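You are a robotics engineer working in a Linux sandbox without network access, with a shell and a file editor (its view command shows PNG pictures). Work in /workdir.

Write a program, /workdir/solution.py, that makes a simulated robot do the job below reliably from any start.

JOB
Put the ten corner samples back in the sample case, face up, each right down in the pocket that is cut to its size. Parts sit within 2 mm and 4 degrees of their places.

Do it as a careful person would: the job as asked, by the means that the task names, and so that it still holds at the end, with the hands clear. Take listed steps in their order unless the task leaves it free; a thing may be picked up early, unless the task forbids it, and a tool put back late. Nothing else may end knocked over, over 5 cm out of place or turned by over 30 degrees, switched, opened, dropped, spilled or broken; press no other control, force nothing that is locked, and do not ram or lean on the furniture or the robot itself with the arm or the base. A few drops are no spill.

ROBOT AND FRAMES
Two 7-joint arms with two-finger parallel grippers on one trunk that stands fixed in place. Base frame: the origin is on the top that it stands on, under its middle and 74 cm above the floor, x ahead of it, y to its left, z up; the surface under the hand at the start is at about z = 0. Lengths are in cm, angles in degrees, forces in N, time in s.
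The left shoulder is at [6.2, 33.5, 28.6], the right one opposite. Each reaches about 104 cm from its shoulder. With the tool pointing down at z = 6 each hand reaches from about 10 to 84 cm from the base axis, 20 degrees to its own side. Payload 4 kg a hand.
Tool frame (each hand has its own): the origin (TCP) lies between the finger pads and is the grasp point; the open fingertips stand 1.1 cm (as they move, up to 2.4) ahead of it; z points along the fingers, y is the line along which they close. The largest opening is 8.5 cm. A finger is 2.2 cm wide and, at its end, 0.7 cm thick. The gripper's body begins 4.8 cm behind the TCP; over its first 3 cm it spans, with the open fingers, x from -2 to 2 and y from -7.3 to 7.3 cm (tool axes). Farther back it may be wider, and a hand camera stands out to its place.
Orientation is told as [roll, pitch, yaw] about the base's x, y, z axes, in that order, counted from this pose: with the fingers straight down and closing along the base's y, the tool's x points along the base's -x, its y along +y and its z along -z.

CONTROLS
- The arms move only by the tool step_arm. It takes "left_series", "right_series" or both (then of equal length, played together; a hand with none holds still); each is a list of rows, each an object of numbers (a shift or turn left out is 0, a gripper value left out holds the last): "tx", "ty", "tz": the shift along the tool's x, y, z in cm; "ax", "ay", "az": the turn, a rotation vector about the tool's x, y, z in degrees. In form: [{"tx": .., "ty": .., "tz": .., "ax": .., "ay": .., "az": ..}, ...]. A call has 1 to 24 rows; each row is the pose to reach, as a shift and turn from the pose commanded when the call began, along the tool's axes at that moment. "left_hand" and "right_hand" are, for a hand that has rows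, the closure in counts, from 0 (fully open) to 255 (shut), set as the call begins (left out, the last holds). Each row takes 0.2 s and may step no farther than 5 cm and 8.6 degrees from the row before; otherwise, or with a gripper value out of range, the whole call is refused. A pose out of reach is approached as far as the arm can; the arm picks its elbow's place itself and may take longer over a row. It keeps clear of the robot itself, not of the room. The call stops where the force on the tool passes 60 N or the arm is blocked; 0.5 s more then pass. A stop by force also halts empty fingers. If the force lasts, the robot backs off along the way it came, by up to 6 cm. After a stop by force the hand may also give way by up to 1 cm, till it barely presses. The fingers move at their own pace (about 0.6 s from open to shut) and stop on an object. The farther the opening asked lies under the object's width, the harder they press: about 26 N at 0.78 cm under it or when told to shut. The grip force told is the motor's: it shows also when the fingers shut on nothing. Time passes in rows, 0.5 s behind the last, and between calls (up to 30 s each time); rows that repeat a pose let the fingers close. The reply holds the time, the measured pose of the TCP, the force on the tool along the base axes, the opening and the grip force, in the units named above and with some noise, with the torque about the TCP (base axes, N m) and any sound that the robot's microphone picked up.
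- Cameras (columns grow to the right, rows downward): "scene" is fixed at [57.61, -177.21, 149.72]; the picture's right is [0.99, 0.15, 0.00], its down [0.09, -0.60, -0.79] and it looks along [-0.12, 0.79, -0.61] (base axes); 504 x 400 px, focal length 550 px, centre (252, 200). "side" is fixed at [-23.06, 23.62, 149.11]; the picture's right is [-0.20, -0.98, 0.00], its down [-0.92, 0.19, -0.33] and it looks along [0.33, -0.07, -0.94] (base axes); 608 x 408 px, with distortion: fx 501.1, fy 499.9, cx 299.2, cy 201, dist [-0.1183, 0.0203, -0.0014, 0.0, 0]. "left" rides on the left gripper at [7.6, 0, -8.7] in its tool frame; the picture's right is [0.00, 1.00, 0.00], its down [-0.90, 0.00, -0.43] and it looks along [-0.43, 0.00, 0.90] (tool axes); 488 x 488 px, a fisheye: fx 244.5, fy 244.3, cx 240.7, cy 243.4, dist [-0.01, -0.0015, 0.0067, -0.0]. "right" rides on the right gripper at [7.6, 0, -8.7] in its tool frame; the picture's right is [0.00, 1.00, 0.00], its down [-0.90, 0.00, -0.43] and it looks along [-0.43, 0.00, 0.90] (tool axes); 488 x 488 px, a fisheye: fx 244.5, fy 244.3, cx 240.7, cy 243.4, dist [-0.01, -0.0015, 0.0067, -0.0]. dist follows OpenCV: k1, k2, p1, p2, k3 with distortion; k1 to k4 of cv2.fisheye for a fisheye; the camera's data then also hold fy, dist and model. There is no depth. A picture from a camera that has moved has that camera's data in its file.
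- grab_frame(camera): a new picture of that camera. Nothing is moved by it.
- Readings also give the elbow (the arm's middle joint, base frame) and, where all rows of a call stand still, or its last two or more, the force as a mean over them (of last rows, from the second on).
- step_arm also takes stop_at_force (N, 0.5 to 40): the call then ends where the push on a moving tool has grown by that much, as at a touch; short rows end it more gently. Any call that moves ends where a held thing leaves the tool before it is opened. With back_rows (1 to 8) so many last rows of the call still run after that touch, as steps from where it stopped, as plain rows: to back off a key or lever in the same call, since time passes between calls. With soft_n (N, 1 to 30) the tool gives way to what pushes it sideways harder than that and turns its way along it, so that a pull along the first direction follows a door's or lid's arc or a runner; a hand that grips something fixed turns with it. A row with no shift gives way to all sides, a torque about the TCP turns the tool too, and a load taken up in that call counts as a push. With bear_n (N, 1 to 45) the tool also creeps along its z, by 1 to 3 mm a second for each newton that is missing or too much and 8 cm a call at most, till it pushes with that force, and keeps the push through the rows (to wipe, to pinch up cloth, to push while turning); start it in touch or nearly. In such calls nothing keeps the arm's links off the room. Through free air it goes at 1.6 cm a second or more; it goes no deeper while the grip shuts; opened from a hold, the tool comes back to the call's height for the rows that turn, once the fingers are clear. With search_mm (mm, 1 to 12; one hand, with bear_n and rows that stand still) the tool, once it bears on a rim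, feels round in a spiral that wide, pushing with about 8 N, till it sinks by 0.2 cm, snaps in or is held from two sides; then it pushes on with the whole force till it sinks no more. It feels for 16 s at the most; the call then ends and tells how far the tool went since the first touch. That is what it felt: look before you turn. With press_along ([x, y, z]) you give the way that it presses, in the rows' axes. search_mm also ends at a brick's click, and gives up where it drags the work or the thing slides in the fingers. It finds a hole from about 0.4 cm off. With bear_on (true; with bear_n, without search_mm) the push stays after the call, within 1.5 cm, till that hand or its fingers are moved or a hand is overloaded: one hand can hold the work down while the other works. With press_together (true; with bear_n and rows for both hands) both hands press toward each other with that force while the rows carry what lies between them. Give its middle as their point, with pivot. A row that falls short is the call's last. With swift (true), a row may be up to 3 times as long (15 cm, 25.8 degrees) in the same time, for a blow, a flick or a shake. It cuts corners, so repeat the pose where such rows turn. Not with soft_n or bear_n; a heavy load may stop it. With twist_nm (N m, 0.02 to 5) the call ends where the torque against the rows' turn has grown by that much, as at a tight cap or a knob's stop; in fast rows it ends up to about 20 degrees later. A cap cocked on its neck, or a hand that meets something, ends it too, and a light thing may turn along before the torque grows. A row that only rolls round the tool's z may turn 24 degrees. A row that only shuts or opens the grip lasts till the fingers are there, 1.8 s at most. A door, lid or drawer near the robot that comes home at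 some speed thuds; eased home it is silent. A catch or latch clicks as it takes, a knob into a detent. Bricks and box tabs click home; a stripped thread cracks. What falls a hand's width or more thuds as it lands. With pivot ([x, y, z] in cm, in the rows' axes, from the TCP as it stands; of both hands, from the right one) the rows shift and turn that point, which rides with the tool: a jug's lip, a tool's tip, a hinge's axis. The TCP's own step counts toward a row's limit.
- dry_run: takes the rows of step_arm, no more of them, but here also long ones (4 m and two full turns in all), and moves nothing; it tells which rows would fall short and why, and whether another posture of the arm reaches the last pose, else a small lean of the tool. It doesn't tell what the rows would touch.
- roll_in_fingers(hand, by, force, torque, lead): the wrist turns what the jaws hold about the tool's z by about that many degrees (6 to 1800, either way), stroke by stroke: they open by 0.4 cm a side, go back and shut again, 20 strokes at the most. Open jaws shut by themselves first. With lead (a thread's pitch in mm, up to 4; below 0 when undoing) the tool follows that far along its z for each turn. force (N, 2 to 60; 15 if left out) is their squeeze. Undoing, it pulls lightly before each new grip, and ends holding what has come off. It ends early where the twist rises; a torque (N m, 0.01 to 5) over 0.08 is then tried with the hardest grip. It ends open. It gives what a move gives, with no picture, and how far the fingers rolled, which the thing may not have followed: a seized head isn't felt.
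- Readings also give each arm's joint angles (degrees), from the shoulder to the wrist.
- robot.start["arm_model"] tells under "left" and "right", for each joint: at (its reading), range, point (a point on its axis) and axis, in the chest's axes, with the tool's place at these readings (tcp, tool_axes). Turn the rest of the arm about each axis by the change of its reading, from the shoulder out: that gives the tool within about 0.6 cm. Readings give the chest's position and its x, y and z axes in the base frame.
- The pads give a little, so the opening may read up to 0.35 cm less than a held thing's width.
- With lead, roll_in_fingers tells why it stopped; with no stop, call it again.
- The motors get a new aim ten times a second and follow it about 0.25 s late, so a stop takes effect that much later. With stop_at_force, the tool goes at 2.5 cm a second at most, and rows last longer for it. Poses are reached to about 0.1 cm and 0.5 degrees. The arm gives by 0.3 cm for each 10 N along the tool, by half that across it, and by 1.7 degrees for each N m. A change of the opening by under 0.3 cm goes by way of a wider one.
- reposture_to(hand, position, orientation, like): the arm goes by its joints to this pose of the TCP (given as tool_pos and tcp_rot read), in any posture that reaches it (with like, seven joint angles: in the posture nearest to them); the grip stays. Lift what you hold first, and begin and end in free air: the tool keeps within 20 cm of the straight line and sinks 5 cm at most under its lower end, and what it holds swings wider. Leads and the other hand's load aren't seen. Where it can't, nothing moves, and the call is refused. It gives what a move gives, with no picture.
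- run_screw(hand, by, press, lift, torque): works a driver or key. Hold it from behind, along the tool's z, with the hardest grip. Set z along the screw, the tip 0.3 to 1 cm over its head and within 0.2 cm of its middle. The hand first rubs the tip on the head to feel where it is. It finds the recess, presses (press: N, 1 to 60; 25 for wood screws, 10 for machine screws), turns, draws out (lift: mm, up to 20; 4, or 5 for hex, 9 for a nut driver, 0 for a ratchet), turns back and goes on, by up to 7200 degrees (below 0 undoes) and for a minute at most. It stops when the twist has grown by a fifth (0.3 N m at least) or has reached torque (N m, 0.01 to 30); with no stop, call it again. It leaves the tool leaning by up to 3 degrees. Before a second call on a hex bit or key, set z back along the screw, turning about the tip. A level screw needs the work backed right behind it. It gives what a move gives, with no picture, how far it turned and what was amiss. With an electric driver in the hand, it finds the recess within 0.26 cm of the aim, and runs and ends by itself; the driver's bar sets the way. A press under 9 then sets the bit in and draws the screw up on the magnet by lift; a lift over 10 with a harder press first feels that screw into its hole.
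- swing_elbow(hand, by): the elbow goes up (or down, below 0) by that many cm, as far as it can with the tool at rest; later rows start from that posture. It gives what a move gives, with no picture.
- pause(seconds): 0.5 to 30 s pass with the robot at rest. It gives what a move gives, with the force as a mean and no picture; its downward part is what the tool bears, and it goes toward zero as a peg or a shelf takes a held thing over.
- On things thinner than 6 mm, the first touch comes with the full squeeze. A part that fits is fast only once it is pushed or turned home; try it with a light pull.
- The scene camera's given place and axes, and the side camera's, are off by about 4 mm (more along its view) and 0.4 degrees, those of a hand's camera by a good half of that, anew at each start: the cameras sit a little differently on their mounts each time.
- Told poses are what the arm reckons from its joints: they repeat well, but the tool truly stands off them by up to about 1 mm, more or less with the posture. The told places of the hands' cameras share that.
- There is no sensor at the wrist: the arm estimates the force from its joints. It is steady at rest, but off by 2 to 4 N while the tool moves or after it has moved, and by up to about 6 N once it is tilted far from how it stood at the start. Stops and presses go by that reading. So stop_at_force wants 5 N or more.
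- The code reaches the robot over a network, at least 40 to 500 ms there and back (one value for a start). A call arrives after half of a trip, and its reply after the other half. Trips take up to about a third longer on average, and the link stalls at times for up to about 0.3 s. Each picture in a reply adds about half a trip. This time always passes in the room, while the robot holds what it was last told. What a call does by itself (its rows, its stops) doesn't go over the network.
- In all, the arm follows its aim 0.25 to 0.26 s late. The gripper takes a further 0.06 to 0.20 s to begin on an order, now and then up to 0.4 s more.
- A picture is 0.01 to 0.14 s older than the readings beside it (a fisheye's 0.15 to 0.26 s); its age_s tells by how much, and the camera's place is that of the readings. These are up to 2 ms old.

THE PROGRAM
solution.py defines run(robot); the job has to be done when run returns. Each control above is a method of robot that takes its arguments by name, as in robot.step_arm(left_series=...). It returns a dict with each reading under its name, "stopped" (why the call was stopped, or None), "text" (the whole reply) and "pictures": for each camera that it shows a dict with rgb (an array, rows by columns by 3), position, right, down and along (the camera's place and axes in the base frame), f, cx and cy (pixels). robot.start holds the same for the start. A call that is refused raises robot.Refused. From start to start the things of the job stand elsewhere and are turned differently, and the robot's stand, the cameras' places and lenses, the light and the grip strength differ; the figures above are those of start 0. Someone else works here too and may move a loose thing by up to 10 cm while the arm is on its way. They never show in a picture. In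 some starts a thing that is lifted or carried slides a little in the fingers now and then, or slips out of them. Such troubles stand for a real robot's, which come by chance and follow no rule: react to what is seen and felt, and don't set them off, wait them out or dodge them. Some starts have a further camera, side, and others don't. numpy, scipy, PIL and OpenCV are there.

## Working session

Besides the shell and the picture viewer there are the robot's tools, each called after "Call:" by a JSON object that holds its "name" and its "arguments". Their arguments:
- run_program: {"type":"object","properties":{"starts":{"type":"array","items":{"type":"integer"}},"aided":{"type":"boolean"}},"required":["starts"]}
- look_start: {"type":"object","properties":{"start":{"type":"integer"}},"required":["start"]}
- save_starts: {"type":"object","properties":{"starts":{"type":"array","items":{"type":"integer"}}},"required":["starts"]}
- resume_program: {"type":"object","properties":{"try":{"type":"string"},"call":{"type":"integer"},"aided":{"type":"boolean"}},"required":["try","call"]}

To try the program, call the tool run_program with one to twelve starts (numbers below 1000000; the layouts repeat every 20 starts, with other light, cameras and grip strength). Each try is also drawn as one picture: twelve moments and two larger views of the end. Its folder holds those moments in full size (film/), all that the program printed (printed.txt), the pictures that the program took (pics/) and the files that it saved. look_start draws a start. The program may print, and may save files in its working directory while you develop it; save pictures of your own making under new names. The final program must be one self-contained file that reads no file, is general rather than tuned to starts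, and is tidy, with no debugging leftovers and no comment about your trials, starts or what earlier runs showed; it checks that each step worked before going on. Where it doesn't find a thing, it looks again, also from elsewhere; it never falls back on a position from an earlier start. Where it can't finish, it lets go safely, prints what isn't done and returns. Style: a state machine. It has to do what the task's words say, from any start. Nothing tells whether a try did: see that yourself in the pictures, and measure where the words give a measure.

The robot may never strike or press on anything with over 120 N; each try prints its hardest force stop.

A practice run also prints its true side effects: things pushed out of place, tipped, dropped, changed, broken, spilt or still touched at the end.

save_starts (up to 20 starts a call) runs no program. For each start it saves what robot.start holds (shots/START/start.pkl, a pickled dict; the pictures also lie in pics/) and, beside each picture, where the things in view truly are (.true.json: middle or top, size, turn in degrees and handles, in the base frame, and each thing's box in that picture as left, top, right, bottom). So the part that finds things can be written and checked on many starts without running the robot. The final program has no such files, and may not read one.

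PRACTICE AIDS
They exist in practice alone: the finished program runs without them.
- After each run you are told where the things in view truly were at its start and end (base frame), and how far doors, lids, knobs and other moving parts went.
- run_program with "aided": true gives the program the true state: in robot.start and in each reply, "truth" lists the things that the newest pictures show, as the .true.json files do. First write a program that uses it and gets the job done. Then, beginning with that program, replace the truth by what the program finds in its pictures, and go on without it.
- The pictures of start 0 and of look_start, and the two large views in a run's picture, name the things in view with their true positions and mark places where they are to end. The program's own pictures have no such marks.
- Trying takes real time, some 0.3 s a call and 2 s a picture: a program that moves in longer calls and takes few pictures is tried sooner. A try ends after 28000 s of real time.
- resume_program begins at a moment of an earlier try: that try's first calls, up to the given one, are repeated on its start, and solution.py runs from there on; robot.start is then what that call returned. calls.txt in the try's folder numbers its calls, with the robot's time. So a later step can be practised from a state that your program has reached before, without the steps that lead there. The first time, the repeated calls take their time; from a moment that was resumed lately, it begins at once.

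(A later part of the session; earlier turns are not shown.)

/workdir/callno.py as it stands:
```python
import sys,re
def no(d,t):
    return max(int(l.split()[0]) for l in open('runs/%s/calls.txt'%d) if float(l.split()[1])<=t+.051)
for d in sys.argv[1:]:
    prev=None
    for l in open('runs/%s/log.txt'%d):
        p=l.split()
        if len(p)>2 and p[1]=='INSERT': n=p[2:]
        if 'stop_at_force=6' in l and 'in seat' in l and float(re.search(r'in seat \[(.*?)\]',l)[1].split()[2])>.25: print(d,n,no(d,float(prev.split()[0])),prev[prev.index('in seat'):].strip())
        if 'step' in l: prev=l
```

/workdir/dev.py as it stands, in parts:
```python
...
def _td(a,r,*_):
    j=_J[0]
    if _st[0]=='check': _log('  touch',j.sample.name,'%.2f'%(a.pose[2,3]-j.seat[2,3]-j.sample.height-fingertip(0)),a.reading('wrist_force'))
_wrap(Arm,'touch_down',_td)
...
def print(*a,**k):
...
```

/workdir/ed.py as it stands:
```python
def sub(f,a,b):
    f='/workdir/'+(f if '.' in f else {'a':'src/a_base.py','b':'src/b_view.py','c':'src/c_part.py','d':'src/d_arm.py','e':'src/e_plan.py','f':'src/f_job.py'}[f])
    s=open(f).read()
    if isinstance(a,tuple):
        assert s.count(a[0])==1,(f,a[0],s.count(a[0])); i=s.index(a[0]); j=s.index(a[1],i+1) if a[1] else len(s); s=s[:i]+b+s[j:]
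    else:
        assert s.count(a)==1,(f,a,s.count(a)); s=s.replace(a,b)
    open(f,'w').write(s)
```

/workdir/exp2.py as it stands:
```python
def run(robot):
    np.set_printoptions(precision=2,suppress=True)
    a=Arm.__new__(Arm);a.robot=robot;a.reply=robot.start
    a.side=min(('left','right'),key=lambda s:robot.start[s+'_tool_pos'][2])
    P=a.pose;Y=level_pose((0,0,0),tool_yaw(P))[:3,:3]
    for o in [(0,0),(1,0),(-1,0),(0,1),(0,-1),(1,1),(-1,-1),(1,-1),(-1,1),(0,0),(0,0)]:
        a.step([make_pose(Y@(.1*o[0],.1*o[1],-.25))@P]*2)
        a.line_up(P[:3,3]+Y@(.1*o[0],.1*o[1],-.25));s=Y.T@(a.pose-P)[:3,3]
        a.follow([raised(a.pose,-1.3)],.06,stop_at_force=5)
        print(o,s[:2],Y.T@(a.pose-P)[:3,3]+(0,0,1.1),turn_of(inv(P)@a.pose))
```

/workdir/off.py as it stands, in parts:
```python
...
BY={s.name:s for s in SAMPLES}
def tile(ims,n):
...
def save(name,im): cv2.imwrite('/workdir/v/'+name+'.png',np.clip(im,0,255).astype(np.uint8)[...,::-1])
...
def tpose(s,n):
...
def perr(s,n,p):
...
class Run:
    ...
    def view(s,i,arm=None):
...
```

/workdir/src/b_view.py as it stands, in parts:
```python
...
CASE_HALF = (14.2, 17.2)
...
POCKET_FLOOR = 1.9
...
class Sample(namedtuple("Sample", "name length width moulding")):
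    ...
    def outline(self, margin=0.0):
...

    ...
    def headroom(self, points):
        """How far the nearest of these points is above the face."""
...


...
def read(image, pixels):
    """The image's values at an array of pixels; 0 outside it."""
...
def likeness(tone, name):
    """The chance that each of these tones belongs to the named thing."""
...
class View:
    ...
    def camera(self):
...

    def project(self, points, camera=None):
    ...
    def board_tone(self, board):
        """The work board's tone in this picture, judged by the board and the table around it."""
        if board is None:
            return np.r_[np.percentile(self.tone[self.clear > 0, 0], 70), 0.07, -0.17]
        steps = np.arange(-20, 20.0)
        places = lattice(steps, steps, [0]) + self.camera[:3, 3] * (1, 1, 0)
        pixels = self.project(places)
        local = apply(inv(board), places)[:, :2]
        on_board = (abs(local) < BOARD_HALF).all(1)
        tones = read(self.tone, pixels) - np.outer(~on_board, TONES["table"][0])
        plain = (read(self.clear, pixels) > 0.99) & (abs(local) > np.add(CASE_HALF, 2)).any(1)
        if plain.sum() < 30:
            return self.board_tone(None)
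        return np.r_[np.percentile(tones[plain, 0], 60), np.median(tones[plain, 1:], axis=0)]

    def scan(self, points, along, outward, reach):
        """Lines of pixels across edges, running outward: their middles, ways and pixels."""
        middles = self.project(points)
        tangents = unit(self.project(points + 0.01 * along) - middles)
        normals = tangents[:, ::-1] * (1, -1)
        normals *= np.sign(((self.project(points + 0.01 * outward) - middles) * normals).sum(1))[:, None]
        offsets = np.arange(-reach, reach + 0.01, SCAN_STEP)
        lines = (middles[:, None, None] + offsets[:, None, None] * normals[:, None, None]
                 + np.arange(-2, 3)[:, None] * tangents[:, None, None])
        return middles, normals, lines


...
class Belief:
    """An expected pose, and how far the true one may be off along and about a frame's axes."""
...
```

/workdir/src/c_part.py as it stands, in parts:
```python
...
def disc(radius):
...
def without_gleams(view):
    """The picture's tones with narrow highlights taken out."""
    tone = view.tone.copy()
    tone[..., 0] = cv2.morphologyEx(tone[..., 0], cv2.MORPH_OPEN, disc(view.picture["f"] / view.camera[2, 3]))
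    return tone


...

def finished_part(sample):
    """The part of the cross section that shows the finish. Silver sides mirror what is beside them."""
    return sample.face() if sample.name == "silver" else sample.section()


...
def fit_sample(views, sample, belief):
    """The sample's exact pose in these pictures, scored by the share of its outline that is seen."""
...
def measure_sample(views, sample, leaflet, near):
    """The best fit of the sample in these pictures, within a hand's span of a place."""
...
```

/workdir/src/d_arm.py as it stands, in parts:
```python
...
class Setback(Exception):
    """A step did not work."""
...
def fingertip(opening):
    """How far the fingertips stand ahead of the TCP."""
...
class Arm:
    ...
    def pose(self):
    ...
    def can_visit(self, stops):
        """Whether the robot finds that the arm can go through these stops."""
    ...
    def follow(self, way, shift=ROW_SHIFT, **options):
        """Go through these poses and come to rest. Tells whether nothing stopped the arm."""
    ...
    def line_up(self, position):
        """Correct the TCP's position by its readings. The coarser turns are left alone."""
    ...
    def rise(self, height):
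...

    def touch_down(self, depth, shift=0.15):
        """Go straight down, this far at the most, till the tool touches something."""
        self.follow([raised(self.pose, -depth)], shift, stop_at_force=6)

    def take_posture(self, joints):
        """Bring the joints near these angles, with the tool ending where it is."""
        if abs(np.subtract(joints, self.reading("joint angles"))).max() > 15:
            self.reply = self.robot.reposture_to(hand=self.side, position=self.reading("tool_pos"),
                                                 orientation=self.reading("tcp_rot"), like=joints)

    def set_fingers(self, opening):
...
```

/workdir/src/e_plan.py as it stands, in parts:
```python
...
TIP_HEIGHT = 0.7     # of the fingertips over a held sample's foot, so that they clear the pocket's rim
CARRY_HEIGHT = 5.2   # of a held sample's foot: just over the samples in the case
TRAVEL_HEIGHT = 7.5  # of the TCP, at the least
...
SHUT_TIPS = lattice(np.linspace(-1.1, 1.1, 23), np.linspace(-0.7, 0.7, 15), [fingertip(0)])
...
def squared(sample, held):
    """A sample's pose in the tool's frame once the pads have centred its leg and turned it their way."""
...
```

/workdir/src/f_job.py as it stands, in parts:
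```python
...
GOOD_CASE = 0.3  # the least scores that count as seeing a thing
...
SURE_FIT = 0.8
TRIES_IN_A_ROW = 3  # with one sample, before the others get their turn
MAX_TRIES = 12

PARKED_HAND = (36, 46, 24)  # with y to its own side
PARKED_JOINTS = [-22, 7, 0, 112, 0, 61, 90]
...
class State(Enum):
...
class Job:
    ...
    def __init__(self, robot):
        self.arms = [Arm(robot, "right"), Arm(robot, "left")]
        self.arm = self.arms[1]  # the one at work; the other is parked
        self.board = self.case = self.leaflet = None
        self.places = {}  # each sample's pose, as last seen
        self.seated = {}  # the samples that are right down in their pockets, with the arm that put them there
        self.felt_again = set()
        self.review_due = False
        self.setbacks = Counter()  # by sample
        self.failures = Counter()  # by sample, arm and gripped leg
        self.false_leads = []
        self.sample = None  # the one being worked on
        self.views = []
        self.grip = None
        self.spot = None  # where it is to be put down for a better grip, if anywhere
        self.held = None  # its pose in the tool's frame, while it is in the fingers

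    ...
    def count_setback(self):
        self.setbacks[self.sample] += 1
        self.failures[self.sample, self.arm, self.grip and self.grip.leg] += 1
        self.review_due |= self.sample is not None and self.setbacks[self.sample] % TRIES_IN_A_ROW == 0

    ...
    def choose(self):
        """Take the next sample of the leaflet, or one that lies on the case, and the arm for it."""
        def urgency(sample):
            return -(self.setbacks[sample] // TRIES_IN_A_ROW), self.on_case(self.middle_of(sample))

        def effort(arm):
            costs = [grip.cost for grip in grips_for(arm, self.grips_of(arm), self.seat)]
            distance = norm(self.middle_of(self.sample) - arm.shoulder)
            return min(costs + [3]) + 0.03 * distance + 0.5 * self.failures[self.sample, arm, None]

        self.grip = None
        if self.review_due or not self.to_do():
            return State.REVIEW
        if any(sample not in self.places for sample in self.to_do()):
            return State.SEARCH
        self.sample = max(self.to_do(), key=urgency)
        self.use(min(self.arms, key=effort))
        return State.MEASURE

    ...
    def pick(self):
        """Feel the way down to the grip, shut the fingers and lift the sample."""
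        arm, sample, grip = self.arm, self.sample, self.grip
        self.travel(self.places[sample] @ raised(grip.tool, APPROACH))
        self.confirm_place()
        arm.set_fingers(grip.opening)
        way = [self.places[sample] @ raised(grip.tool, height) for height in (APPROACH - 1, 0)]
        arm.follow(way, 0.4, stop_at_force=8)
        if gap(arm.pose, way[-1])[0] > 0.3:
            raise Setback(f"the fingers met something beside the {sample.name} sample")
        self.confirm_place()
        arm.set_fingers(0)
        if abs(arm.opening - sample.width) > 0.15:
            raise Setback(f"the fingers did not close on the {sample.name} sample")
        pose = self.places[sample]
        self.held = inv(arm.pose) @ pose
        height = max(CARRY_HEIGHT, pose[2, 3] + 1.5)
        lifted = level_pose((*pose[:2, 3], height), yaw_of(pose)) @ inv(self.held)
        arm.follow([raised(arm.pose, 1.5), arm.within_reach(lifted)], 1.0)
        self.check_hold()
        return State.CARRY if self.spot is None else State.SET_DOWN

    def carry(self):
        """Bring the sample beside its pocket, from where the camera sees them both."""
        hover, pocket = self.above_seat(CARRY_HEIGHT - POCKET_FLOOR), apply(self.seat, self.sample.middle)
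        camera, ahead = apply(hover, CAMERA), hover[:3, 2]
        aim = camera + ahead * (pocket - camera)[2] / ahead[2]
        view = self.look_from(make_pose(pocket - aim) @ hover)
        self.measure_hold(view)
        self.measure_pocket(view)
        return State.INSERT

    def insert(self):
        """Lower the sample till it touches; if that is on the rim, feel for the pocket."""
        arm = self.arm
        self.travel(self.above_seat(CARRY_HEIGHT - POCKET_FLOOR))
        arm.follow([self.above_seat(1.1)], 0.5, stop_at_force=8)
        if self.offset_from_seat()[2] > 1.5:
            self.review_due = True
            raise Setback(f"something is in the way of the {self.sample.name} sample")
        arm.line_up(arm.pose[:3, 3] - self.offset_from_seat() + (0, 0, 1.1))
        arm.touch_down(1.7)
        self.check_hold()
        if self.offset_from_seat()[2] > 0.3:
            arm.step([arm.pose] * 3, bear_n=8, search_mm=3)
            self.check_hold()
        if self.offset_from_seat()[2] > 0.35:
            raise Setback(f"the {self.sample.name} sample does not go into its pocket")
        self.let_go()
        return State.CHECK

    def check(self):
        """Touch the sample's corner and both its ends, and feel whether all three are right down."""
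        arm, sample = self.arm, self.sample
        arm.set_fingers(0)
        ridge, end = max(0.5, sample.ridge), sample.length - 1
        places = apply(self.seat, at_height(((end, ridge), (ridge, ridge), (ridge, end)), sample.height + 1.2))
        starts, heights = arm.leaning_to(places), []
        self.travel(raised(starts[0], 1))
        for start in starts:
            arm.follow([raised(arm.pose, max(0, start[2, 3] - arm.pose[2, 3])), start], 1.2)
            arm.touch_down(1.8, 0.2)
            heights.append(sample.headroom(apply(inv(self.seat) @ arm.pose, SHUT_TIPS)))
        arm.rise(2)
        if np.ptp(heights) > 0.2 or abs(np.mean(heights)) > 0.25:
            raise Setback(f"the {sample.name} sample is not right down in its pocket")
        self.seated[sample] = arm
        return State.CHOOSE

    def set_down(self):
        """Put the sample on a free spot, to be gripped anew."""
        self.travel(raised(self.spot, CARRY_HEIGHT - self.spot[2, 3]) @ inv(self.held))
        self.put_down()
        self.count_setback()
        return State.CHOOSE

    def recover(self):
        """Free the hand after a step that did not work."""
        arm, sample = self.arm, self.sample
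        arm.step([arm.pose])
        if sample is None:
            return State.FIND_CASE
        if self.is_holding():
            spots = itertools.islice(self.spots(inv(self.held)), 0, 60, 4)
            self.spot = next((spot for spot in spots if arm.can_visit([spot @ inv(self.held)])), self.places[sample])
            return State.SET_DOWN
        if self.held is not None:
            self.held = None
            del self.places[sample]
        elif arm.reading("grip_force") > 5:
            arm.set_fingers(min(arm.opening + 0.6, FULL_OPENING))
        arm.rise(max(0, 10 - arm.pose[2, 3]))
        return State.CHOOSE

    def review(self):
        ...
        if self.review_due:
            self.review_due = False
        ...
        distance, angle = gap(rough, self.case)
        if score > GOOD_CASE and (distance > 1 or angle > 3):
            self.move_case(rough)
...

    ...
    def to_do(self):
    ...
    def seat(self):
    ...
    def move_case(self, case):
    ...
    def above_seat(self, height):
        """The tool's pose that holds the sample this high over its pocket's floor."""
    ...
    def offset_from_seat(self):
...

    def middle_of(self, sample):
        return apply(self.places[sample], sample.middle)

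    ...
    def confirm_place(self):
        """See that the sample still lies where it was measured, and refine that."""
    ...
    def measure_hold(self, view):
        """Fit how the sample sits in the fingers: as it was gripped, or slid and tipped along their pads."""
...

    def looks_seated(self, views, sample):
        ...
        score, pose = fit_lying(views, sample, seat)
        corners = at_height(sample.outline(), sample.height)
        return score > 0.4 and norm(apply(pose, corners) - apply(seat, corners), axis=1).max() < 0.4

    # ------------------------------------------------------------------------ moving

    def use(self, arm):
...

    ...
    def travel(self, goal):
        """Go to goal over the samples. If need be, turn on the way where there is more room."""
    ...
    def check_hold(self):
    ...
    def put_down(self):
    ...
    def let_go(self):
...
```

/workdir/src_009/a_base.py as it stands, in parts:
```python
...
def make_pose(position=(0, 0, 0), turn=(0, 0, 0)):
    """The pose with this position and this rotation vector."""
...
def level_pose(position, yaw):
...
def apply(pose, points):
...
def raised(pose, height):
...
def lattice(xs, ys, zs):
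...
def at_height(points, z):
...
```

View /workdir/v/a.png

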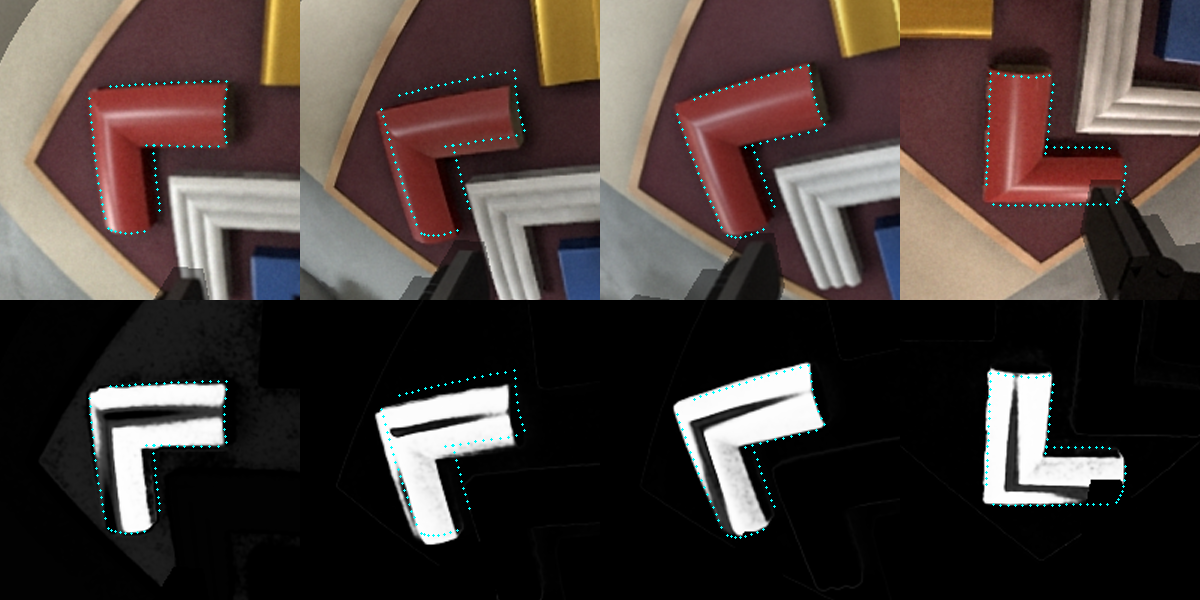

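```bash
cd /workdir && cat > bench.py <<'E'
from off import *
from multiprocessing import Pool
def one(d):
    out=[];R=Run(d)
    for i,m in enumerate(R.S):
        sm=BY.get(m['name'])
        if m['tag']=='carry':
            v=R.view(i);tool=m['pose']
            s,p=max((fit_sample([v],sm,Belief(tool@squared(sm,m['held']),(a,.04,a/2,.5,b,.25),tool@make_pose((0,0,2)))) for a,b in((.3,3),(.1,.8))),key=lambda r:r[0])
            out.append(('hold',sm.name,d[5:],i,np.r_[s,perr(m,sm.name,p)]))
        if m['tag']=='measure' and R.S[i-1]['tag']=='measure' and i+1<len(R.S) and R.S[i+1]['tag']=='pick':
            V=[R.view(i-1),R.view(i)];c=apply(tpose(m,sm.name),sm.middle);c[2]=2 if c[2]<2.5 else 3.6 if c[2]<4 else 5
            s,p=measure_sample(V,sm,m['leaflet'],c)
            out.append(('meas',sm.name,d[5:],i,np.r_[s,perr(m,sm.name,p)]))
    return out
if __name__=='__main__':
    O=sum(Pool(2).map(one,sorted(sum([glob.glob('runs/%s*'%a) for a in sys.argv[1:]],[]))),[])
    for k in('meas','hold'):
        print(k,*['%s %.2f/%.2f'%(n[:3],np.mean(s),np.min(s)) for n in BY for s in[[o[4][0] for o in O if o[:2]==(k,n)]]],np.sqrt(np.mean([o[4][1:]**2 for o in O if o[0]==k],0)).round(3))
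    for o in O:
        if o[4][0]<.55 or norm(o[4][1:4])>.35: print(*o)
E
export OMP_NUM_THREADS=1; time python bench.py 009 010
python - <<'E'
from ed import sub
sub('b','''        plain = (read(self.clear, pixels) > 0.99) & (abs(local) > np.add(CASE_HALF, 2)).any(1)
''','''        beside = (local[:, 0] < -CASE_HALF[0] - 2) | (abs(local[:, 1]) > CASE_HALF[1] + 2)  # the case and the leaflet
        plain = beside & (read(self.clear, pixels) > 0.99)
''')
sub('c','''            chance = likeness(view.tone, sample.name)
''','''            chance = cv2.morphologyEx(likeness(view.tone, sample.name), cv2.MORPH_CLOSE, gleam(view, 0.5))
''')
sub('c',('def without_gleams','def grey_stripes'),'''def gleam(view, radius):
    """A disc that covers about this radius on the table."""
    return disc(radius * view.picture["f"] / view.camera[2, 3])


def without_gleams(view):
    """The picture's tones with narrow highlights taken out."""
    tone = view.tone.copy()
    tone[..., 0] = cv2.morphologyEx(tone[..., 0], cv2.MORPH_OPEN, gleam(view, 1))
    return tone


''')
E
python t18.py
```

```text
meas red 0.85/0.73 gil 0.97/0.86 whi 0.91/0.83 wal 0.88/0.80 blu 0.89/0.78 bla 0.72/0.52 gre 0.91/0.84 oak 0.88/0.78 che 0.88/0.77 sil 0.78/0.66 [0.09 0.08 0.15 0.4  1.2 ]
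hold red 0.92/0.73 gil 0.83/0.75 whi 0.97/0.92 wal 0.89/0.79 blu 1.00/0.98 bla 0.84/0.42 gre 0.92/0.45 oak 0.98/0.95 che 0.96/0.89 sil 0.76/0.42 [0.07 0.07 0.08 0.35 0.9 ]
meas silver 009_start1 108 [ 0.66  0.16 -0.07 -0.32 -0.63  0.34]
hold silver 009_start1 112 [ 0.42  0.15  0.07  0.52 -0.83 -3.37]
hold green 009_start15 73 [ 0.45 -0.18 -0.02  0.12  0.27 -0.16]
meas silver 009_start7 117 [ 0.93 -0.28 -0.07 -1.11  0.58 -9.29]
hold black 010_start14 57 [ 0.42  0.06  0.   -0.03 -0.58  0.34]
meas black 010_start19 54 [ 0.52  0.25 -0.03 -0.25 -2.9  -2.53]
hold black 010_start19 57 [ 0.45 -0.14  0.01  0.03  0.12 -0.42]
meas silver 010_start36 84 [ 0.74  0.07 -0.02 -0.4  -0.56 -0.92]
hold silver 010_start36 87 [ 0.47 -0.04  0.09 -0.1  -0.35  2.35]
010_start14 case 0.07 27.64 39.0
 red 0.52/0.15/0.62 gil 0.59/0.08/0.80 whi 0.72/0.08/0.72 wal 0.60/0.15/0.12 blu 0.74/0.10/0.86 bla 0.27/1.05/0.65 gre 0.82/0.09/0.93 oak 0.82/0.11/0.72 che 0.76/0.13/0.90 sil 0.76/0.16/0.61
010_start19 case 0.28 1.01 1.0
 red 0.57/0.73/0.85 gil 0.51/0.88/0.93 whi 0.74/0.88/0.69 wal 0.78/0.94/0.85 blu 0.75/1.01/0.95 bla 0.82/1.07/0.95 gre 0.76/1.16/0.94 oak 0.77/1.16/0.83 che 0.77/1.25/0.91 sil 0.99/1.33/0.67
010_start36 case 0.53 0.20 0.0
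 red 0.65/0.14/0.83 gil 0.45/0.17/0.87 whi 0.84/0.14/0.68 wal 0.77/0.12/0.82 blu 0.74/0.11/0.95 bla 0.73/0.08/0.95 gre 0.79/0.08/0.94 oak 0.89/0.13/0.89 che 0.79/0.12/0.92 sil 0.95/0.15/0.74
010_start5 case 0.62 0.26 0.0
 red 0.74/0.19/0.89 gil 0.57/0.22/0.92 whi 0.76/0.14/0.78 wal 0.77/0.12/0.82 blu 0.75/0.11/0.95 bla 0.70/0.18/0.97 gre 0.73/0.21/0.94 oak 0.74/0.18/0.81 che 0.62/0.09/0.90 sil 0.78/0.10/0.67
real	1m3.480s
user	1m56.934s
sys	0m0.287s
```

```bash
cd /workdir && OMP_NUM_THREADS=1 python bench.py 009 010
```

```text
meas red 0.85/0.73 gil 0.97/0.86 whi 0.91/0.83 wal 0.88/0.79 blu 0.91/0.78 bla 0.72/0.52 gre 0.91/0.84 oak 0.88/0.76 che 0.91/0.81 sil 0.78/0.66 [0.09 0.08 0.15 0.41 1.26]
hold red 0.92/0.73 gil 0.84/0.75 whi 0.97/0.92 wal 0.79/0.59 blu 1.00/0.98 bla 0.84/0.42 gre 0.92/0.45 oak 0.98/0.95 che 0.96/0.89 sil 0.76/0.42 [0.08 0.07 0.08 0.35 0.89]
meas silver 009_start1 108 [ 0.66  0.16 -0.07 -0.32 -0.63  0.34]
hold silver 009_start1 112 [ 0.42  0.14  0.07  0.5  -0.82 -3.18]
hold green 009_start15 73 [ 0.45 -0.18 -0.02  0.12  0.27 -0.16]
meas silver 009_start7 117 [ 0.93 -0.28 -0.07 -1.11  0.58 -9.29]
hold black 010_start14 57 [ 0.42  0.08  0.03 -0.05 -0.58  0.48]
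meas black 010_start19 54 [ 0.52  0.25 -0.03 -0.25 -2.9  -2.53]
hold black 010_start19 57 [ 0.45 -0.14  0.01  0.03  0.12 -0.43]
meas silver 010_start36 84 [ 0.74  0.07 -0.02 -0.4  -0.56 -0.92]
hold silver 010_start36 87 [ 0.47 -0.04  0.09 -0.1  -0.35  2.36]
```

```bash
cd /workdir && grep spotcase runs/010*/log.txt | awk '{print substr($1,10,8),$4,$NF}' | tr '\n' ';'; cat > t19.py <<'E'
from off import *
ims=[]
for d in sorted(glob.glob('runs/010*')):
    R=Run(d)
    for i in [[i for i,m in enumerate(R.S) if m['tag']=='review'][-4]]+[i for i,m in enumerate(R.S) if m['tag']=='calibrate'][::4]:
        m=R.S[i];v=R.view(i);c=level_pose((*m['truth']['sample case']['centre'][:2],0),0)
        px=v.project(apply(c,np.r_[lattice([-12.8,12.8],np.arange(-14,15),[2.4])]));pb=v.project(apply(c,lattice(np.arange(-12,12),[-20,20],[.9])))
        print(d[9:],i,m['side'],'cast',v.cast,'lining',np.median(read(v.tone,px)[read(v.clear,px)>.99],0),'board',np.median(read(v.tone,pb)[read(v.clear,pb)>.99],0))
        if m['tag']=='review' and d[-2:] in('14','19'): ims.append(cv2.resize(v.rgb,None,fx=.8,fy=.8))
save('a',tile(ims,2))
E
python t19.py
```

```text
start14/ 0 0.81;start14/ 3 0.71;start14/ 7 0.70;start14/ 86 0.49;start14/ 97 0.07;start14/ 101 0.07;start14/ 105 0.07;start19/ 0 0.68;start19/ 3 0.70;start19/ 7 0.62;start19/ 85 0.59;start19/ 89 0.58;start19/ 93 0.54;start19/ 97 0.53;start19/ 101 0.59;start19/ [ 0.54;start36/ 0 0.79;start36/ 3 0.70;start36/ 7 0.65;start36/ 89 0.53;start5/l 0 0.80;start5/l 3 0.73;start5/l 7 0.73;start5/l 79 0.62;start14 105 right cast [ 4.67  0.36 -0.11] lining [-0.51  0.06  0.16] board [ 0.38 -0.31 -0.02]
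start14 3 right cast [ 4.92  0.07 -0.14] lining [-0.73  0.36  0.2 ] board [ 0.06 -0.02  0.01]
start14 7 left cast [ 5.1   0.08 -0.15] lining [-0.7   0.35  0.2 ] board [-0.06 -0.02 -0.  ]
start19 105 right cast [ 5.08  0.19 -0.1 ] lining [-0.77  0.2   0.17] board [-0.02 -0.15 -0.01]
start19 3 right cast [ 5.12  0.06 -0.12] lining [-0.78  0.35  0.19] board [-0.09 -0.01  0.01]
start19 7 left cast [ 4.93  0.05 -0.15] lining [-0.72  0.35  0.21] board [-0.11 -0.02  0.03]
start36 89 right cast [ 5.06  0.08 -0.15] lining [-0.88  0.32  0.23] board [ 0.04 -0.06  0.07]
start36 3 right cast [ 5.09  0.09 -0.17] lining [-0.81  0.33  0.25] board [-0.02 -0.07  0.08]
start36 7 left cast [ 5.09  0.07 -0.15] lining [-0.67  0.32  0.24] board [-0.08 -0.06  0.03]
start5 79 left cast [ 4.94  0.15 -0.19] lining [-0.83  0.34  0.18] board [-0.   -0.02  0.01]
start5 3 right cast [ 4.98  0.06 -0.16] lining [-0.76  0.36  0.19] board [ 0.03 -0.01 -0.01]
start5 7 left cast [ 5.04  0.15 -0.19] lining [-0.84  0.35  0.19] board [-0.16 -0.02  0.  ]
```

View /workdir/v/a.png

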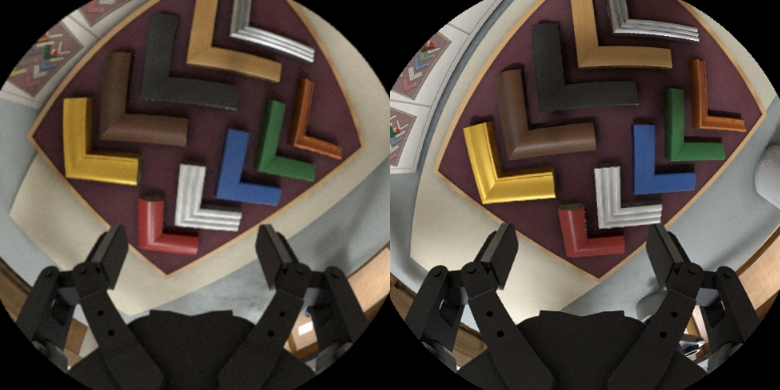

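```bash
cd /workdir && python - <<'E'
from ed import sub
sub('b',('        beside = (local','    def scan'),'''        beside_case = (local[:, 0] < -CASE_HALF[0] - 2) | (abs(local[:, 1]) > CASE_HALF[1] + 2)
        tones = tones[beside_case & (read(self.clear, pixels) > 0.99)]
        if len(tones) < 30:
            return self.board_tone(None)
        tones = tones[tones[:, 1] < np.percentile(tones[:, 1], 15) + 0.15]  # nothing as red as the lining
        return np.r_[np.percentile(tones[:, 0], 60), np.median(tones[:, 1:], axis=0)]

''')
sub('b','steps = np.arange(-20, 20.0)','steps = np.arange(-24, 25.0)')
sub('c','cv2.morphologyEx(likeness(view.tone, sample.name), cv2.MORPH_CLOSE, gleam(view, 0.5))','likeness(view.tone, sample.name)')
sub('c',('def gleam(','def without_gleams'),'')
sub('c','gleam(view, 1))','disc(view.picture["f"] / view.camera[2, 3]))')

sub('e','CARRY_HEIGHT = 5.2 ','CARRY_HEIGHT = 5.6 ')
sub('d',('    def touch_down','    def take_posture'),'''    def touch_down(self, depth, shift):
        """Go straight down in rows of this length, this far at the most, till the tool touches something."""
        self.follow([raised(self.pose, -depth)], shift, stop_at_force=5)

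''')
sub('f',('TRIES_IN_A_ROW = 3','PARKED_HAND'),'''
TRIES_PER_REVIEW = 3  # failed tries with one sample, before everything is looked at anew
TRIES_IN_A_ROW = 6    # before the other samples get their turn
MAX_TRIES = 12

# The offsets at which a pocket is felt for: a spiral that is finer than the pocket's play.
PROBES = [apply(level_pose((0, 0, 0), 137.5 * count), (0.05 * np.sqrt(count), 0, 0)) for count in range(26)]

''')
sub('f','''        self.felt_again = set()
        self.review_due = False
''','''        self.doubted = []  # those of them that are to be felt once more
        self.review_due = False
        self.reviewed = False  # since a sample was last gripped
''')
sub('f','% TRIES_IN_A_ROW == 0','% TRIES_PER_REVIEW == 0')
sub('f','''        if self.review_due or not self.to_do():
            return State.REVIEW
''','''        if self.doubted:
            self.sample = self.doubted.pop()
            self.use(self.seated.pop(self.sample))
            return State.CHECK
        if self.review_due:
            return State.REVIEW
        if not self.to_do():
            return State.FINISH if self.reviewed else State.REVIEW
''')
sub('f','''        self.confirm_place()
        arm.set_fingers(0)
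''','''        self.confirm_place()
        self.reviewed = False
        arm.set_fingers(0)
''')
sub('f',('    def insert(self)','    def check(self)'),'''    def insert(self):
        """Lower the sample gently; as long as it lands on the rim, lift it and try a hair to the side."""
        arm = self.arm
        self.travel(self.above_seat(CARRY_HEIGHT - POCKET_FLOOR))
        arm.follow([self.above_seat(1.0)], 0.25, stop_at_force=8)
        height, rims = self.offset_from_seat()[2], []
        for probe in PROBES:
            if height > 1.4:
                self.spot, self.review_due = None, True
                break
            hover = max([0.9] + [rim + 0.35 for rim in rims[-1:]])
            arm.line_up(arm.pose[:3, 3] - self.offset_from_seat() + probe + (0, 0, hover))
            arm.touch_down(hover + 0.45, 0.06)
            self.check_hold()
            height = self.offset_from_seat()[2]
            if height < 0.25 or (len(rims) > 1 and height < min(rims) - 0.25):
                self.let_go()
                return State.CHECK
            rims.append(height)
        raise Setback(f"the {self.sample.name} sample does not go into its pocket")

''')
sub('f',('''            arm.touch_down(1.8, 0.2)''','''        arm.rise(2)'''),'''            arm.touch_down(1.8, 0.2)
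            if self.felt_height() > 0.15:
                arm.touch_down(self.felt_height() + 0.6, 0.1)
            heights.append(self.felt_height())
''')
sub('f','''    def middle_of(self''','''    def felt_height(self):
        """How far the shut fingertips are above where the seated sample's face would be."""
        return self.sample.headroom(apply(inv(self.seat) @ self.arm.pose, SHUT_TIPS))

    def middle_of(self''')
sub('f','''        self.measure_hold(view)
''','''        self.spot = self.seat
        self.measure_hold(view)
''')
sub('f','''            self.review_due = True
            raise Setback(f"the {self.sample.name} sample's pocket''','''            self.spot, self.review_due = None, True
            raise Setback(f"the {self.sample.name} sample's pocket''')
sub('f',('    def set_down(self)','    def recover'),'''    def set_down(self):
        """Put the sample down to be gripped anew: on the spot chosen for that, or else on a free one."""
        tool, spot, self.spot = inv(self.held), self.spot, None
        if spot is None:
            spots = itertools.islice(self.spots(tool), 0, 60, 4)
            spot = next((spot for spot in spots if self.arm.can_visit([spot @ tool])), self.places[self.sample])
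        self.travel(raised(spot, CARRY_HEIGHT - spot[2, 3]) @ tool)
        self.put_down()
        self.count_setback()
        return State.CHOOSE

''')
sub('f',('''            spots = itertools.islice(self.spots(inv(self.held))''','''            return State.SET_DOWN
        if self.held'''),'')
sub('f',('''        if score > GOOD_CASE and (distance''','''    def finish'''),'''        if score > GOOD_CASE and (distance > 0.6 or angle > 2):
            self.move_case(rough)
        self.doubted = [sample for sample in self.seated if not self.looks_seated(views, sample)]
        self.reviewed = True
        return State.CHOOSE

''')
sub('f',('''        corners = at_height(sample.outline(), sample.height)''','''    # ------------------------------------------------------------------------ moving'''),'''        corners = at_height(sample.outline(), sample.height)
        return score > 0.4 and (abs(apply(pose, corners) - apply(seat, corners)) < (0.8, 0.8, 0.3)).all()

''')
sub('f','self.spot = None  # where it is to be put down for a better grip, if anywhere','self.spot = None  # where to put it down if it has to be gripped anew')
sub('dev.py',"'%.2f'%(a.pose[2,3]-j.seat[2,3]-j.sample.height-fingertip(0))","'%.2f'%j.felt_height()")
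for f in('sm.py','t17.py','callno.py'): sub(f,'stop_at_force=6','stop_at_force=5')
E
export OMP_NUM_THREADS=1; python t19.py | grep -v " [37] "; python t18.py | head -2; python bench.py 009 010 | head -2; ./mk.sh
```

```text
start14 105 right cast [ 5.15  0.05 -0.13] lining [-0.98  0.36  0.17] board [-0.09  0.   -0.  ]
start19 105 right cast [ 5.12  0.04 -0.11] lining [-0.81  0.35  0.18] board [-0.05  0.   -0.01]
start36 89 right cast [ 5.08  0.03 -0.09] lining [-0.9   0.37  0.17] board [ 0.01 -0.01  0.01]
start5 79 left cast [ 4.99  0.14 -0.18] lining [-0.88  0.35  0.17] board [-0.05 -0.01 -0.01]
010_start14 case 0.58 0.14 0.0
 red 0.52/0.15/0.75 gil 0.54/0.07/0.88 whi 0.74/0.08/0.77 wal 0.77/0.13/0.80 blu 0.73/0.10/0.96 bla 0.72/0.11/0.88 gre 0.79/0.08/0.95 oak 0.81/0.12/0.69 che 0.77/0.12/0.86 sil 0.91/0.16/0.61
meas red 0.85/0.74 gil 0.97/0.86 whi 0.91/0.83 wal 0.87/0.79 blu 0.89/0.78 bla 0.72/0.53 gre 0.91/0.84 oak 0.88/0.78 che 0.88/0.77 sil 0.79/0.66 [0.09 0.08 0.15 0.4  1.2 ]
hold red 0.92/0.73 gil 0.84/0.75 whi 0.97/0.94 wal 0.89/0.76 blu 1.00/0.98 bla 0.84/0.40 gre 0.92/0.45 oak 0.98/0.95 che 0.96/0.89 sil 0.78/0.42 [0.08 0.07 0.08 0.35 0.85]
1531 solution.py
```

Call:
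{"name": "run_program", "arguments": {"starts": [34,3,4,9,10,17], "aided": true}}

```text
start 34: the program ran to its end; ended at 977 s after 547 calls; force stops 0; side effects: none; picture: runs/013_start34/film.png
truly, at the start (base frame, cm): gilt corner sample middle [29.3, -31.5, 2.0], turned 45.0 degrees; walnut corner sample middle [42.5, 15.5, 1.9], turned -135.0 degrees; black corner sample middle [37.5, 33.5, 2.0], turned -9.0 degrees; oak corner sample middle [36.4, -52.0, 1.8], turned -100.0 degrees; silver corner sample middle [19.8, 31.9, 1.4], turned -132.0 degrees; red corner sample middle [23.7, 17.9, 1.9], turned -151.0 degrees; white corner sample middle [45.2, -34.6, 1.8], turned 170.0 degrees; blue corner sample middle [49.2, -52.8, 1.6], turned 33.0 degrees; green corner sample middle [52.7, 35.9, 1.6], turned -140.0 degrees; cherry corner sample middle [25.1, -53.9, 1.6], turned 169.0 degrees; sample case leaflet middle [64.5, -8.0, 13.3], turned -90.0 degrees; sample case middle [37.5, -8.0, 1.8], turned -90.0 degrees; cream work board middle [37.5, -8.0, 0.5], turned -90.0 degrees
truly, at the end (base frame, cm): gilt corner sample middle [43.1, 1.0, 3.0], turned -135.0 degrees; walnut corner sample middle [43.1, -5.4, 2.9], turned -136.0 degrees; black corner sample middle [43.1, -11.2, 3.0], turned -135.0 degrees; oak corner sample middle [43.1, -16.6, 2.8], turned -135.0 degrees; silver corner sample middle [43.1, -21.5, 2.8], turned -135.0 degrees; red corner sample middle [30.7, 2.2, 2.9], turned -135.0 degrees; white corner sample middle [30.7, -3.9, 2.8], turned -135.0 degrees; blue corner sample middle [30.7, -9.5, 2.8], turned -135.0 degrees; green corner sample middle [30.6, -14.6, 3.0], turned -135.0 degrees;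 cherry corner sample middle [30.7, -19.2, 3.0], turned -135.0 degrees; sketchbook middle [27.0, 83.0, 14.7], turned -2.0 degrees; sample case middle [37.5, -8.0, 1.8], turned -90.0 degrees; cream work board middle [37.5, -8.0, 0.5], turned -90.0 degrees
truly, parts that move: screw press platen slides from 0 (shut) to 60 (open) mm: 0 at the start, 0 to 0 on the way, 0 at the end
All samples are in their pockets.

start 3: the program ran to its end; ended at 1027 s after 424 calls; force stops 0; side effects: none; picture: runs/013_start3/film.png
truly, at the start (base frame, cm): gilt corner sample middle [29.3, -26.5, 2.0], turned 45.0 degrees; walnut corner sample middle [42.5, 20.5, 1.9], turned -135.0 degrees; black corner sample middle [38.5, 34.0, 2.0], turned -45.0 degrees; oak corner sample middle [38.5, -40.0, 1.8], turned -45.0 degrees; silver corner sample middle [25.0, 36.3, 1.8], turned -73.0 degrees; red corner sample middle [29.3, 20.7, 1.9], turned -135.0 degrees; white corner sample middle [42.5, -26.7, 1.8], turned 45.0 degrees; blue corner sample middle [53.6, -39.9, 1.8], turned -68.0 degrees; green corner sample middle [56.5, 34.9, 1.6], turned -176.0 degrees; cherry corner sample middle [19.9, -39.3, 1.6], turned 74.0 degrees; sample case middle [37.5, -3.0, 1.8], turned -90.0 degrees; cream work board middle [37.5, -3.0, 0.5], turned -90.0 degrees; sample case leaflet middle [65.0, 0.1, 13.3], turned -90.0 degrees
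truly, at the end (base frame, cm): gilt corner sample middle [43.1, 6.0, 3.0], turned -135.0 degrees; walnut corner sample middle [43.1, -0.4, 2.9], turned -135.0 degrees; black corner sample middle [43.1, -6.2, 3.0], turned -135.0 degrees; oak corner sample middle [43.1, -11.6, 2.8], turned -135.0 degrees; silver corner sample middle [43.0, -16.5, 2.8], turned -135.0 degrees; red corner sample middle [30.7, 7.1, 2.9], turned -135.0 degrees; white corner sample middle [30.7, 1.0, 2.8], turned -135.0 degrees; blue corner sample middle [30.7, -4.5, 2.8], turned -136.0 degrees; green corner sample middle [30.7, -9.7, 3.0], turned -135.0 degrees; cherry corner sample middle [30.7, -14.2, 3.0], turned -135.0 degrees; sketchbook middle [27.0, 88.0, 14.7], turned -2.0 degrees
truly, parts that move: screw press platen slides from 0 (shut) to 60 (open) mm: 0 at the start, 0 to 0 on the way, 0 at the end
All samples are in their pockets.

start 4: the program ran to its end; ended at 889 s after 446 calls; force stops 0; side effects: none; picture: runs/013_start4/film.png
truly, at the start (base frame, cm): gilt corner sample middle [29.3, -31.5, 2.0], turned 45.0 degrees; walnut corner sample middle [42.5, 15.5, 1.9], turned -135.0 degrees; black corner sample middle [41.5, 29.7, 2.0], turned -101.0 degrees; oak corner sample middle [38.5, -45.0, 1.8], turned -45.0 degrees; silver corner sample middle [23.9, 38.7, 1.3], turned 32.0 degrees; red corner sample middle [29.3, 15.7, 1.9], turned -135.0 degrees; white corner sample middle [42.6, -33.0, 1.8], turned 3.0 degrees; blue corner sample middle [51.5, -50.6, 1.8], turned -63.0 degrees; green corner sample middle [53.8, 28.2, 2.0], turned -72.0 degrees; cherry corner sample middle [19.7, -51.7, 1.8], turned -96.0 degrees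; sample case middle [37.5, -8.0, 1.8], turned -90.0 degrees; sample case leaflet middle [64.5, -8.0, 13.3], turned -90.0 degrees; cream work board middle [37.5, -8.0, 0.5], turned -90.0 degrees
truly, at the end (base frame, cm): gilt corner sample middle [43.1, 1.0, 3.0], turned -135.0 degrees; walnut corner sample middle [43.1, -5.4, 2.9], turned -136.0 degrees; black corner sample middle [43.1, -11.2, 3.0], turned -135.0 degrees; oak corner sample middle [43.1, -16.6, 2.8], turned -135.0 degrees; silver corner sample middle [43.2, -21.6, 2.8], turned -135.0 degrees; red corner sample middle [30.8, 2.1, 2.9], turned -135.0 degrees; white corner sample middle [30.6, -4.0, 2.8], turned -135.0 degrees; blue corner sample middle [30.7, -9.5, 2.8], turned -135.0 degrees; green corner sample middle [30.7, -14.7, 3.0], turned -135.0 degrees; cherry corner sample middle [30.7, -19.3, 3.0], turned -135.0 degrees; sketchbook middle [27.0, 83.0, 14.7], turned -2.0 degrees; sample case middle [37.5, -8.0, 1.8], turned -90.0 degrees; cream work board middle [37.5, -8.0, 0.5], turned -90.0 degrees
All samples are in their pockets.

start 9: the program ran to its end; ended at 1093 s after 610 calls; force stops 0; side effects: none; picture: runs/013_start9/film.png
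truly, at the start (base frame, cm): gilt corner sample middle [29.3, -36.5, 2.0], turned 45.0 degrees; walnut corner sample middle [44.0, 14.8, 1.9], turned 95.0 degrees; black corner sample middle [40.9, 29.1, 2.0], turned -66.0 degrees; oak corner sample middle [38.3, -57.0, 1.8], turned 43.0 degrees; silver corner sample middle [25.1, 34.5, 1.4], turned 86.0 degrees; red corner sample middle [29.3, 10.7, 1.9], turned -135.0 degrees; white corner sample middle [45.1, -39.4, 1.8], turned -175.0 degrees; blue corner sample middle [54.2, -45.6, 1.8], turned -1.0 degrees; green corner sample middle [57.1, 17.0, 1.6], turned 18.0 degrees; cherry corner sample middle [20.5, -52.1, 1.6], turned 73.0 degrees; sample case middle [37.5, -13.0, 1.8], turned -90.0 degrees; sample case leaflet middle [64.9, -14.0, 13.3], turned -90.0 degrees; cream work board middle [37.5, -13.0, 0.5], turned -90.0 degrees
truly, at the end (base frame, cm): gilt corner sample middle [42.3, -5.2, 3.0], turned -132.0 degrees; walnut corner sample middle [42.6, -11.5, 2.9], turned -132.0 degrees; black corner sample middle [42.8, -17.4, 3.0], turned -132.0 degrees; oak corner sample middle [43.1, -22.7, 2.8], turned -132.0 degrees; silver corner sample middle [43.4, -27.7, 2.8], turned -132.0 degrees; red corner sample middle [29.9, -4.7, 2.9], turned -132.0 degrees; white corner sample middle [30.1, -10.7, 2.8], turned -132.0 degrees; blue corner sample middle [30.4, -16.3, 2.8], turned -132.0 degrees; green corner sample middle [30.6, -21.4, 3.0], turned -132.0 degrees; cherry corner sample middle [30.9, -25.9, 3.0], turned -132.0 degrees; sketchbook middle [27.0, 78.0, 14.7], turned -2.0 degrees; sample case middle [37.1, -14.4, 1.8], turned -87.0 degrees; cream work board middle [37.5, -13.0, 0.5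], turned -90.0 degrees; screw press platen middle [57.0, 81.0, 23.4], slid to 0.0 (shut 0.0, open 6.0)
truly, parts that move: screw press platen slides from 0 (shut) to 60 (open) mm: 0 at the start, 0 to 0 on the way, 0 at the end
All samples are in their pockets.

start 10: the program ran to its end; ended at 1155 s after 594 calls; force stops 0; side effects: none; picture: runs/013_start10/film.png
truly, at the start (base frame, cm): gilt corner sample middle [29.3, -31.5, 2.0], turned 45.0 degrees; walnut corner sample middle [42.5, 15.5, 1.9], turned -135.0 degrees; black corner sample middle [38.5, 29.0, 2.0], turned -45.0 degrees; oak corner sample middle [29.9, -50.0, 1.8], turned -178.0 degrees; silver corner sample middle [21.6, 34.9, 1.4], turned 142.0 degrees; red corner sample middle [26.9, 15.7, 1.9], turned -148.0 degrees; white corner sample middle [42.5, -31.7, 1.8], turned 45.0 degrees; blue corner sample middle [49.5, -45.0, 1.8], turned -45.0 degrees; green corner sample middle [56.5, 26.1, 1.7], turned 39.0 degrees; cherry corner sample middle [18.1, -42.8, 1.5], turned 0.0 degrees; sample case middle [37.5, -8.0, 1.8], turned -90.0 degrees; sample case leaflet middle [64.5, -8.0, 13.3], turned -90.0 degrees; cream work board middle [37.5, -8.0, 0.5], turned -90.0 degrees
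truly, at the end (base frame, cm): gilt corner sample middle [43.1, 1.0, 3.0], turned -135.0 degrees; walnut corner sample middle [43.1, -5.4, 2.9], turned -135.0 degrees; black corner sample middle [43.1, -11.2, 3.0], turned -135.0 degrees; oak corner sample middle [43.1, -16.7, 2.8], turned -135.0 degrees; silver corner sample middle [43.1, -21.5, 2.8], turned -135.0 degrees; red corner sample middle [30.7, 2.2, 2.9], turned -135.0 degrees; white corner sample middle [30.7, -3.9, 2.8], turned -135.0 degrees; blue corner sample middle [30.7, -9.5, 2.8], turned -135.0 degrees; green corner sample middle [30.7, -14.7, 3.0], turned -135.0 degrees; cherry corner sample middle [30.7, -19.2, 3.0], turned -135.0 degrees; sketchbook middle [27.0, 83.0, 14.7], turned -2.0 degrees; sample case middle [37.5, -8.0, 1.8], turned -90.0 degrees; cream work board middle [37.5, -8.0, 0.5], turned -90.0 degrees
truly, parts that move: screw press platen slides from 0 (shut) to 60 (open) mm: 0 at the start, 0 to 0 on the way, 0 at the end
All samples are in their pockets.

start 17: the program ran to its end; ended at 1154 s after 562 calls; force stops 0; side effects: none; picture: runs/013_start17/film.png
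truly, at the start (base frame, cm): gilt corner sample middle [29.3, -36.5, 2.0], turned 45.0 degrees; walnut corner sample middle [48.1, 12.4, 1.9], turned -174.0 degrees; black corner sample middle [40.0, 32.0, 1.7], turned -11.0 degrees; oak corner sample middle [38.5, -50.0, 1.8], turned -45.0 degrees; silver corner sample middle [26.4, 27.2, 1.8], turned -59.0 degrees; red corner sample middle [27.5, 12.1, 1.9], turned 3.0 degrees; white corner sample middle [42.5, -36.7, 1.8], turned 45.0 degrees; blue corner sample middle [53.7, -53.3, 1.8], turned -5.0 degrees; green corner sample middle [56.2, 22.2, 1.6], turned 0.0 degrees; cherry corner sample middle [24.8, -59.1, 1.7], turned -68.0 degrees; sample case middle [37.5, -13.0, 1.8], turned -90.0 degrees; cream work board middle [37.5, -13.0, 0.5], turned -90.0 degrees; sample case leaflet middle [64.5, -13.0, 13.3], turned -90.0 degrees
truly, at the end (base frame, cm): gilt corner sample middle [43.1, -4.0, 3.0], turned -135.0 degrees; walnut corner sample middle [43.1, -10.4, 2.9], turned -135.0 degrees; black corner sample middle [43.2, -16.2, 3.0], turned -135.0 degrees; oak corner sample middle [43.1, -21.7, 2.8], turned -135.0 degrees; silver corner sample middle [43.1, -26.6, 2.8], turned -135.0 degrees; red corner sample middle [30.8, -2.9, 2.9], turned -134.0 degrees; white corner sample middle [30.7, -9.0, 2.8], turned -135.0 degrees; blue corner sample middle [30.7, -14.6, 2.8], turned -135.0 degrees; green corner sample middle [30.7, -19.7, 3.0], turned -134.0 degrees; cherry corner sample middle [30.7, -24.3, 3.0], turned -135.0 degrees; sketchbook middle [27.0, 78.0, 14.7], turned -2.0 degrees; sample case middle [37.5, -13.0, 1.8], turned -90.0 degrees; cream work board middle [37.5, -13.0, 0.5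], turned -90.0 degrees; screw press platen middle [57.0, 81.0, 23.4], slid to 0.0 (shut 0.0, open 6.0)
truly, parts that move: screw press platen slides from 0 (shut) to 60 (open) mm: 0 at the start, 0 to 0 on the way, 0 at the end
All samples are in their pockets.
```

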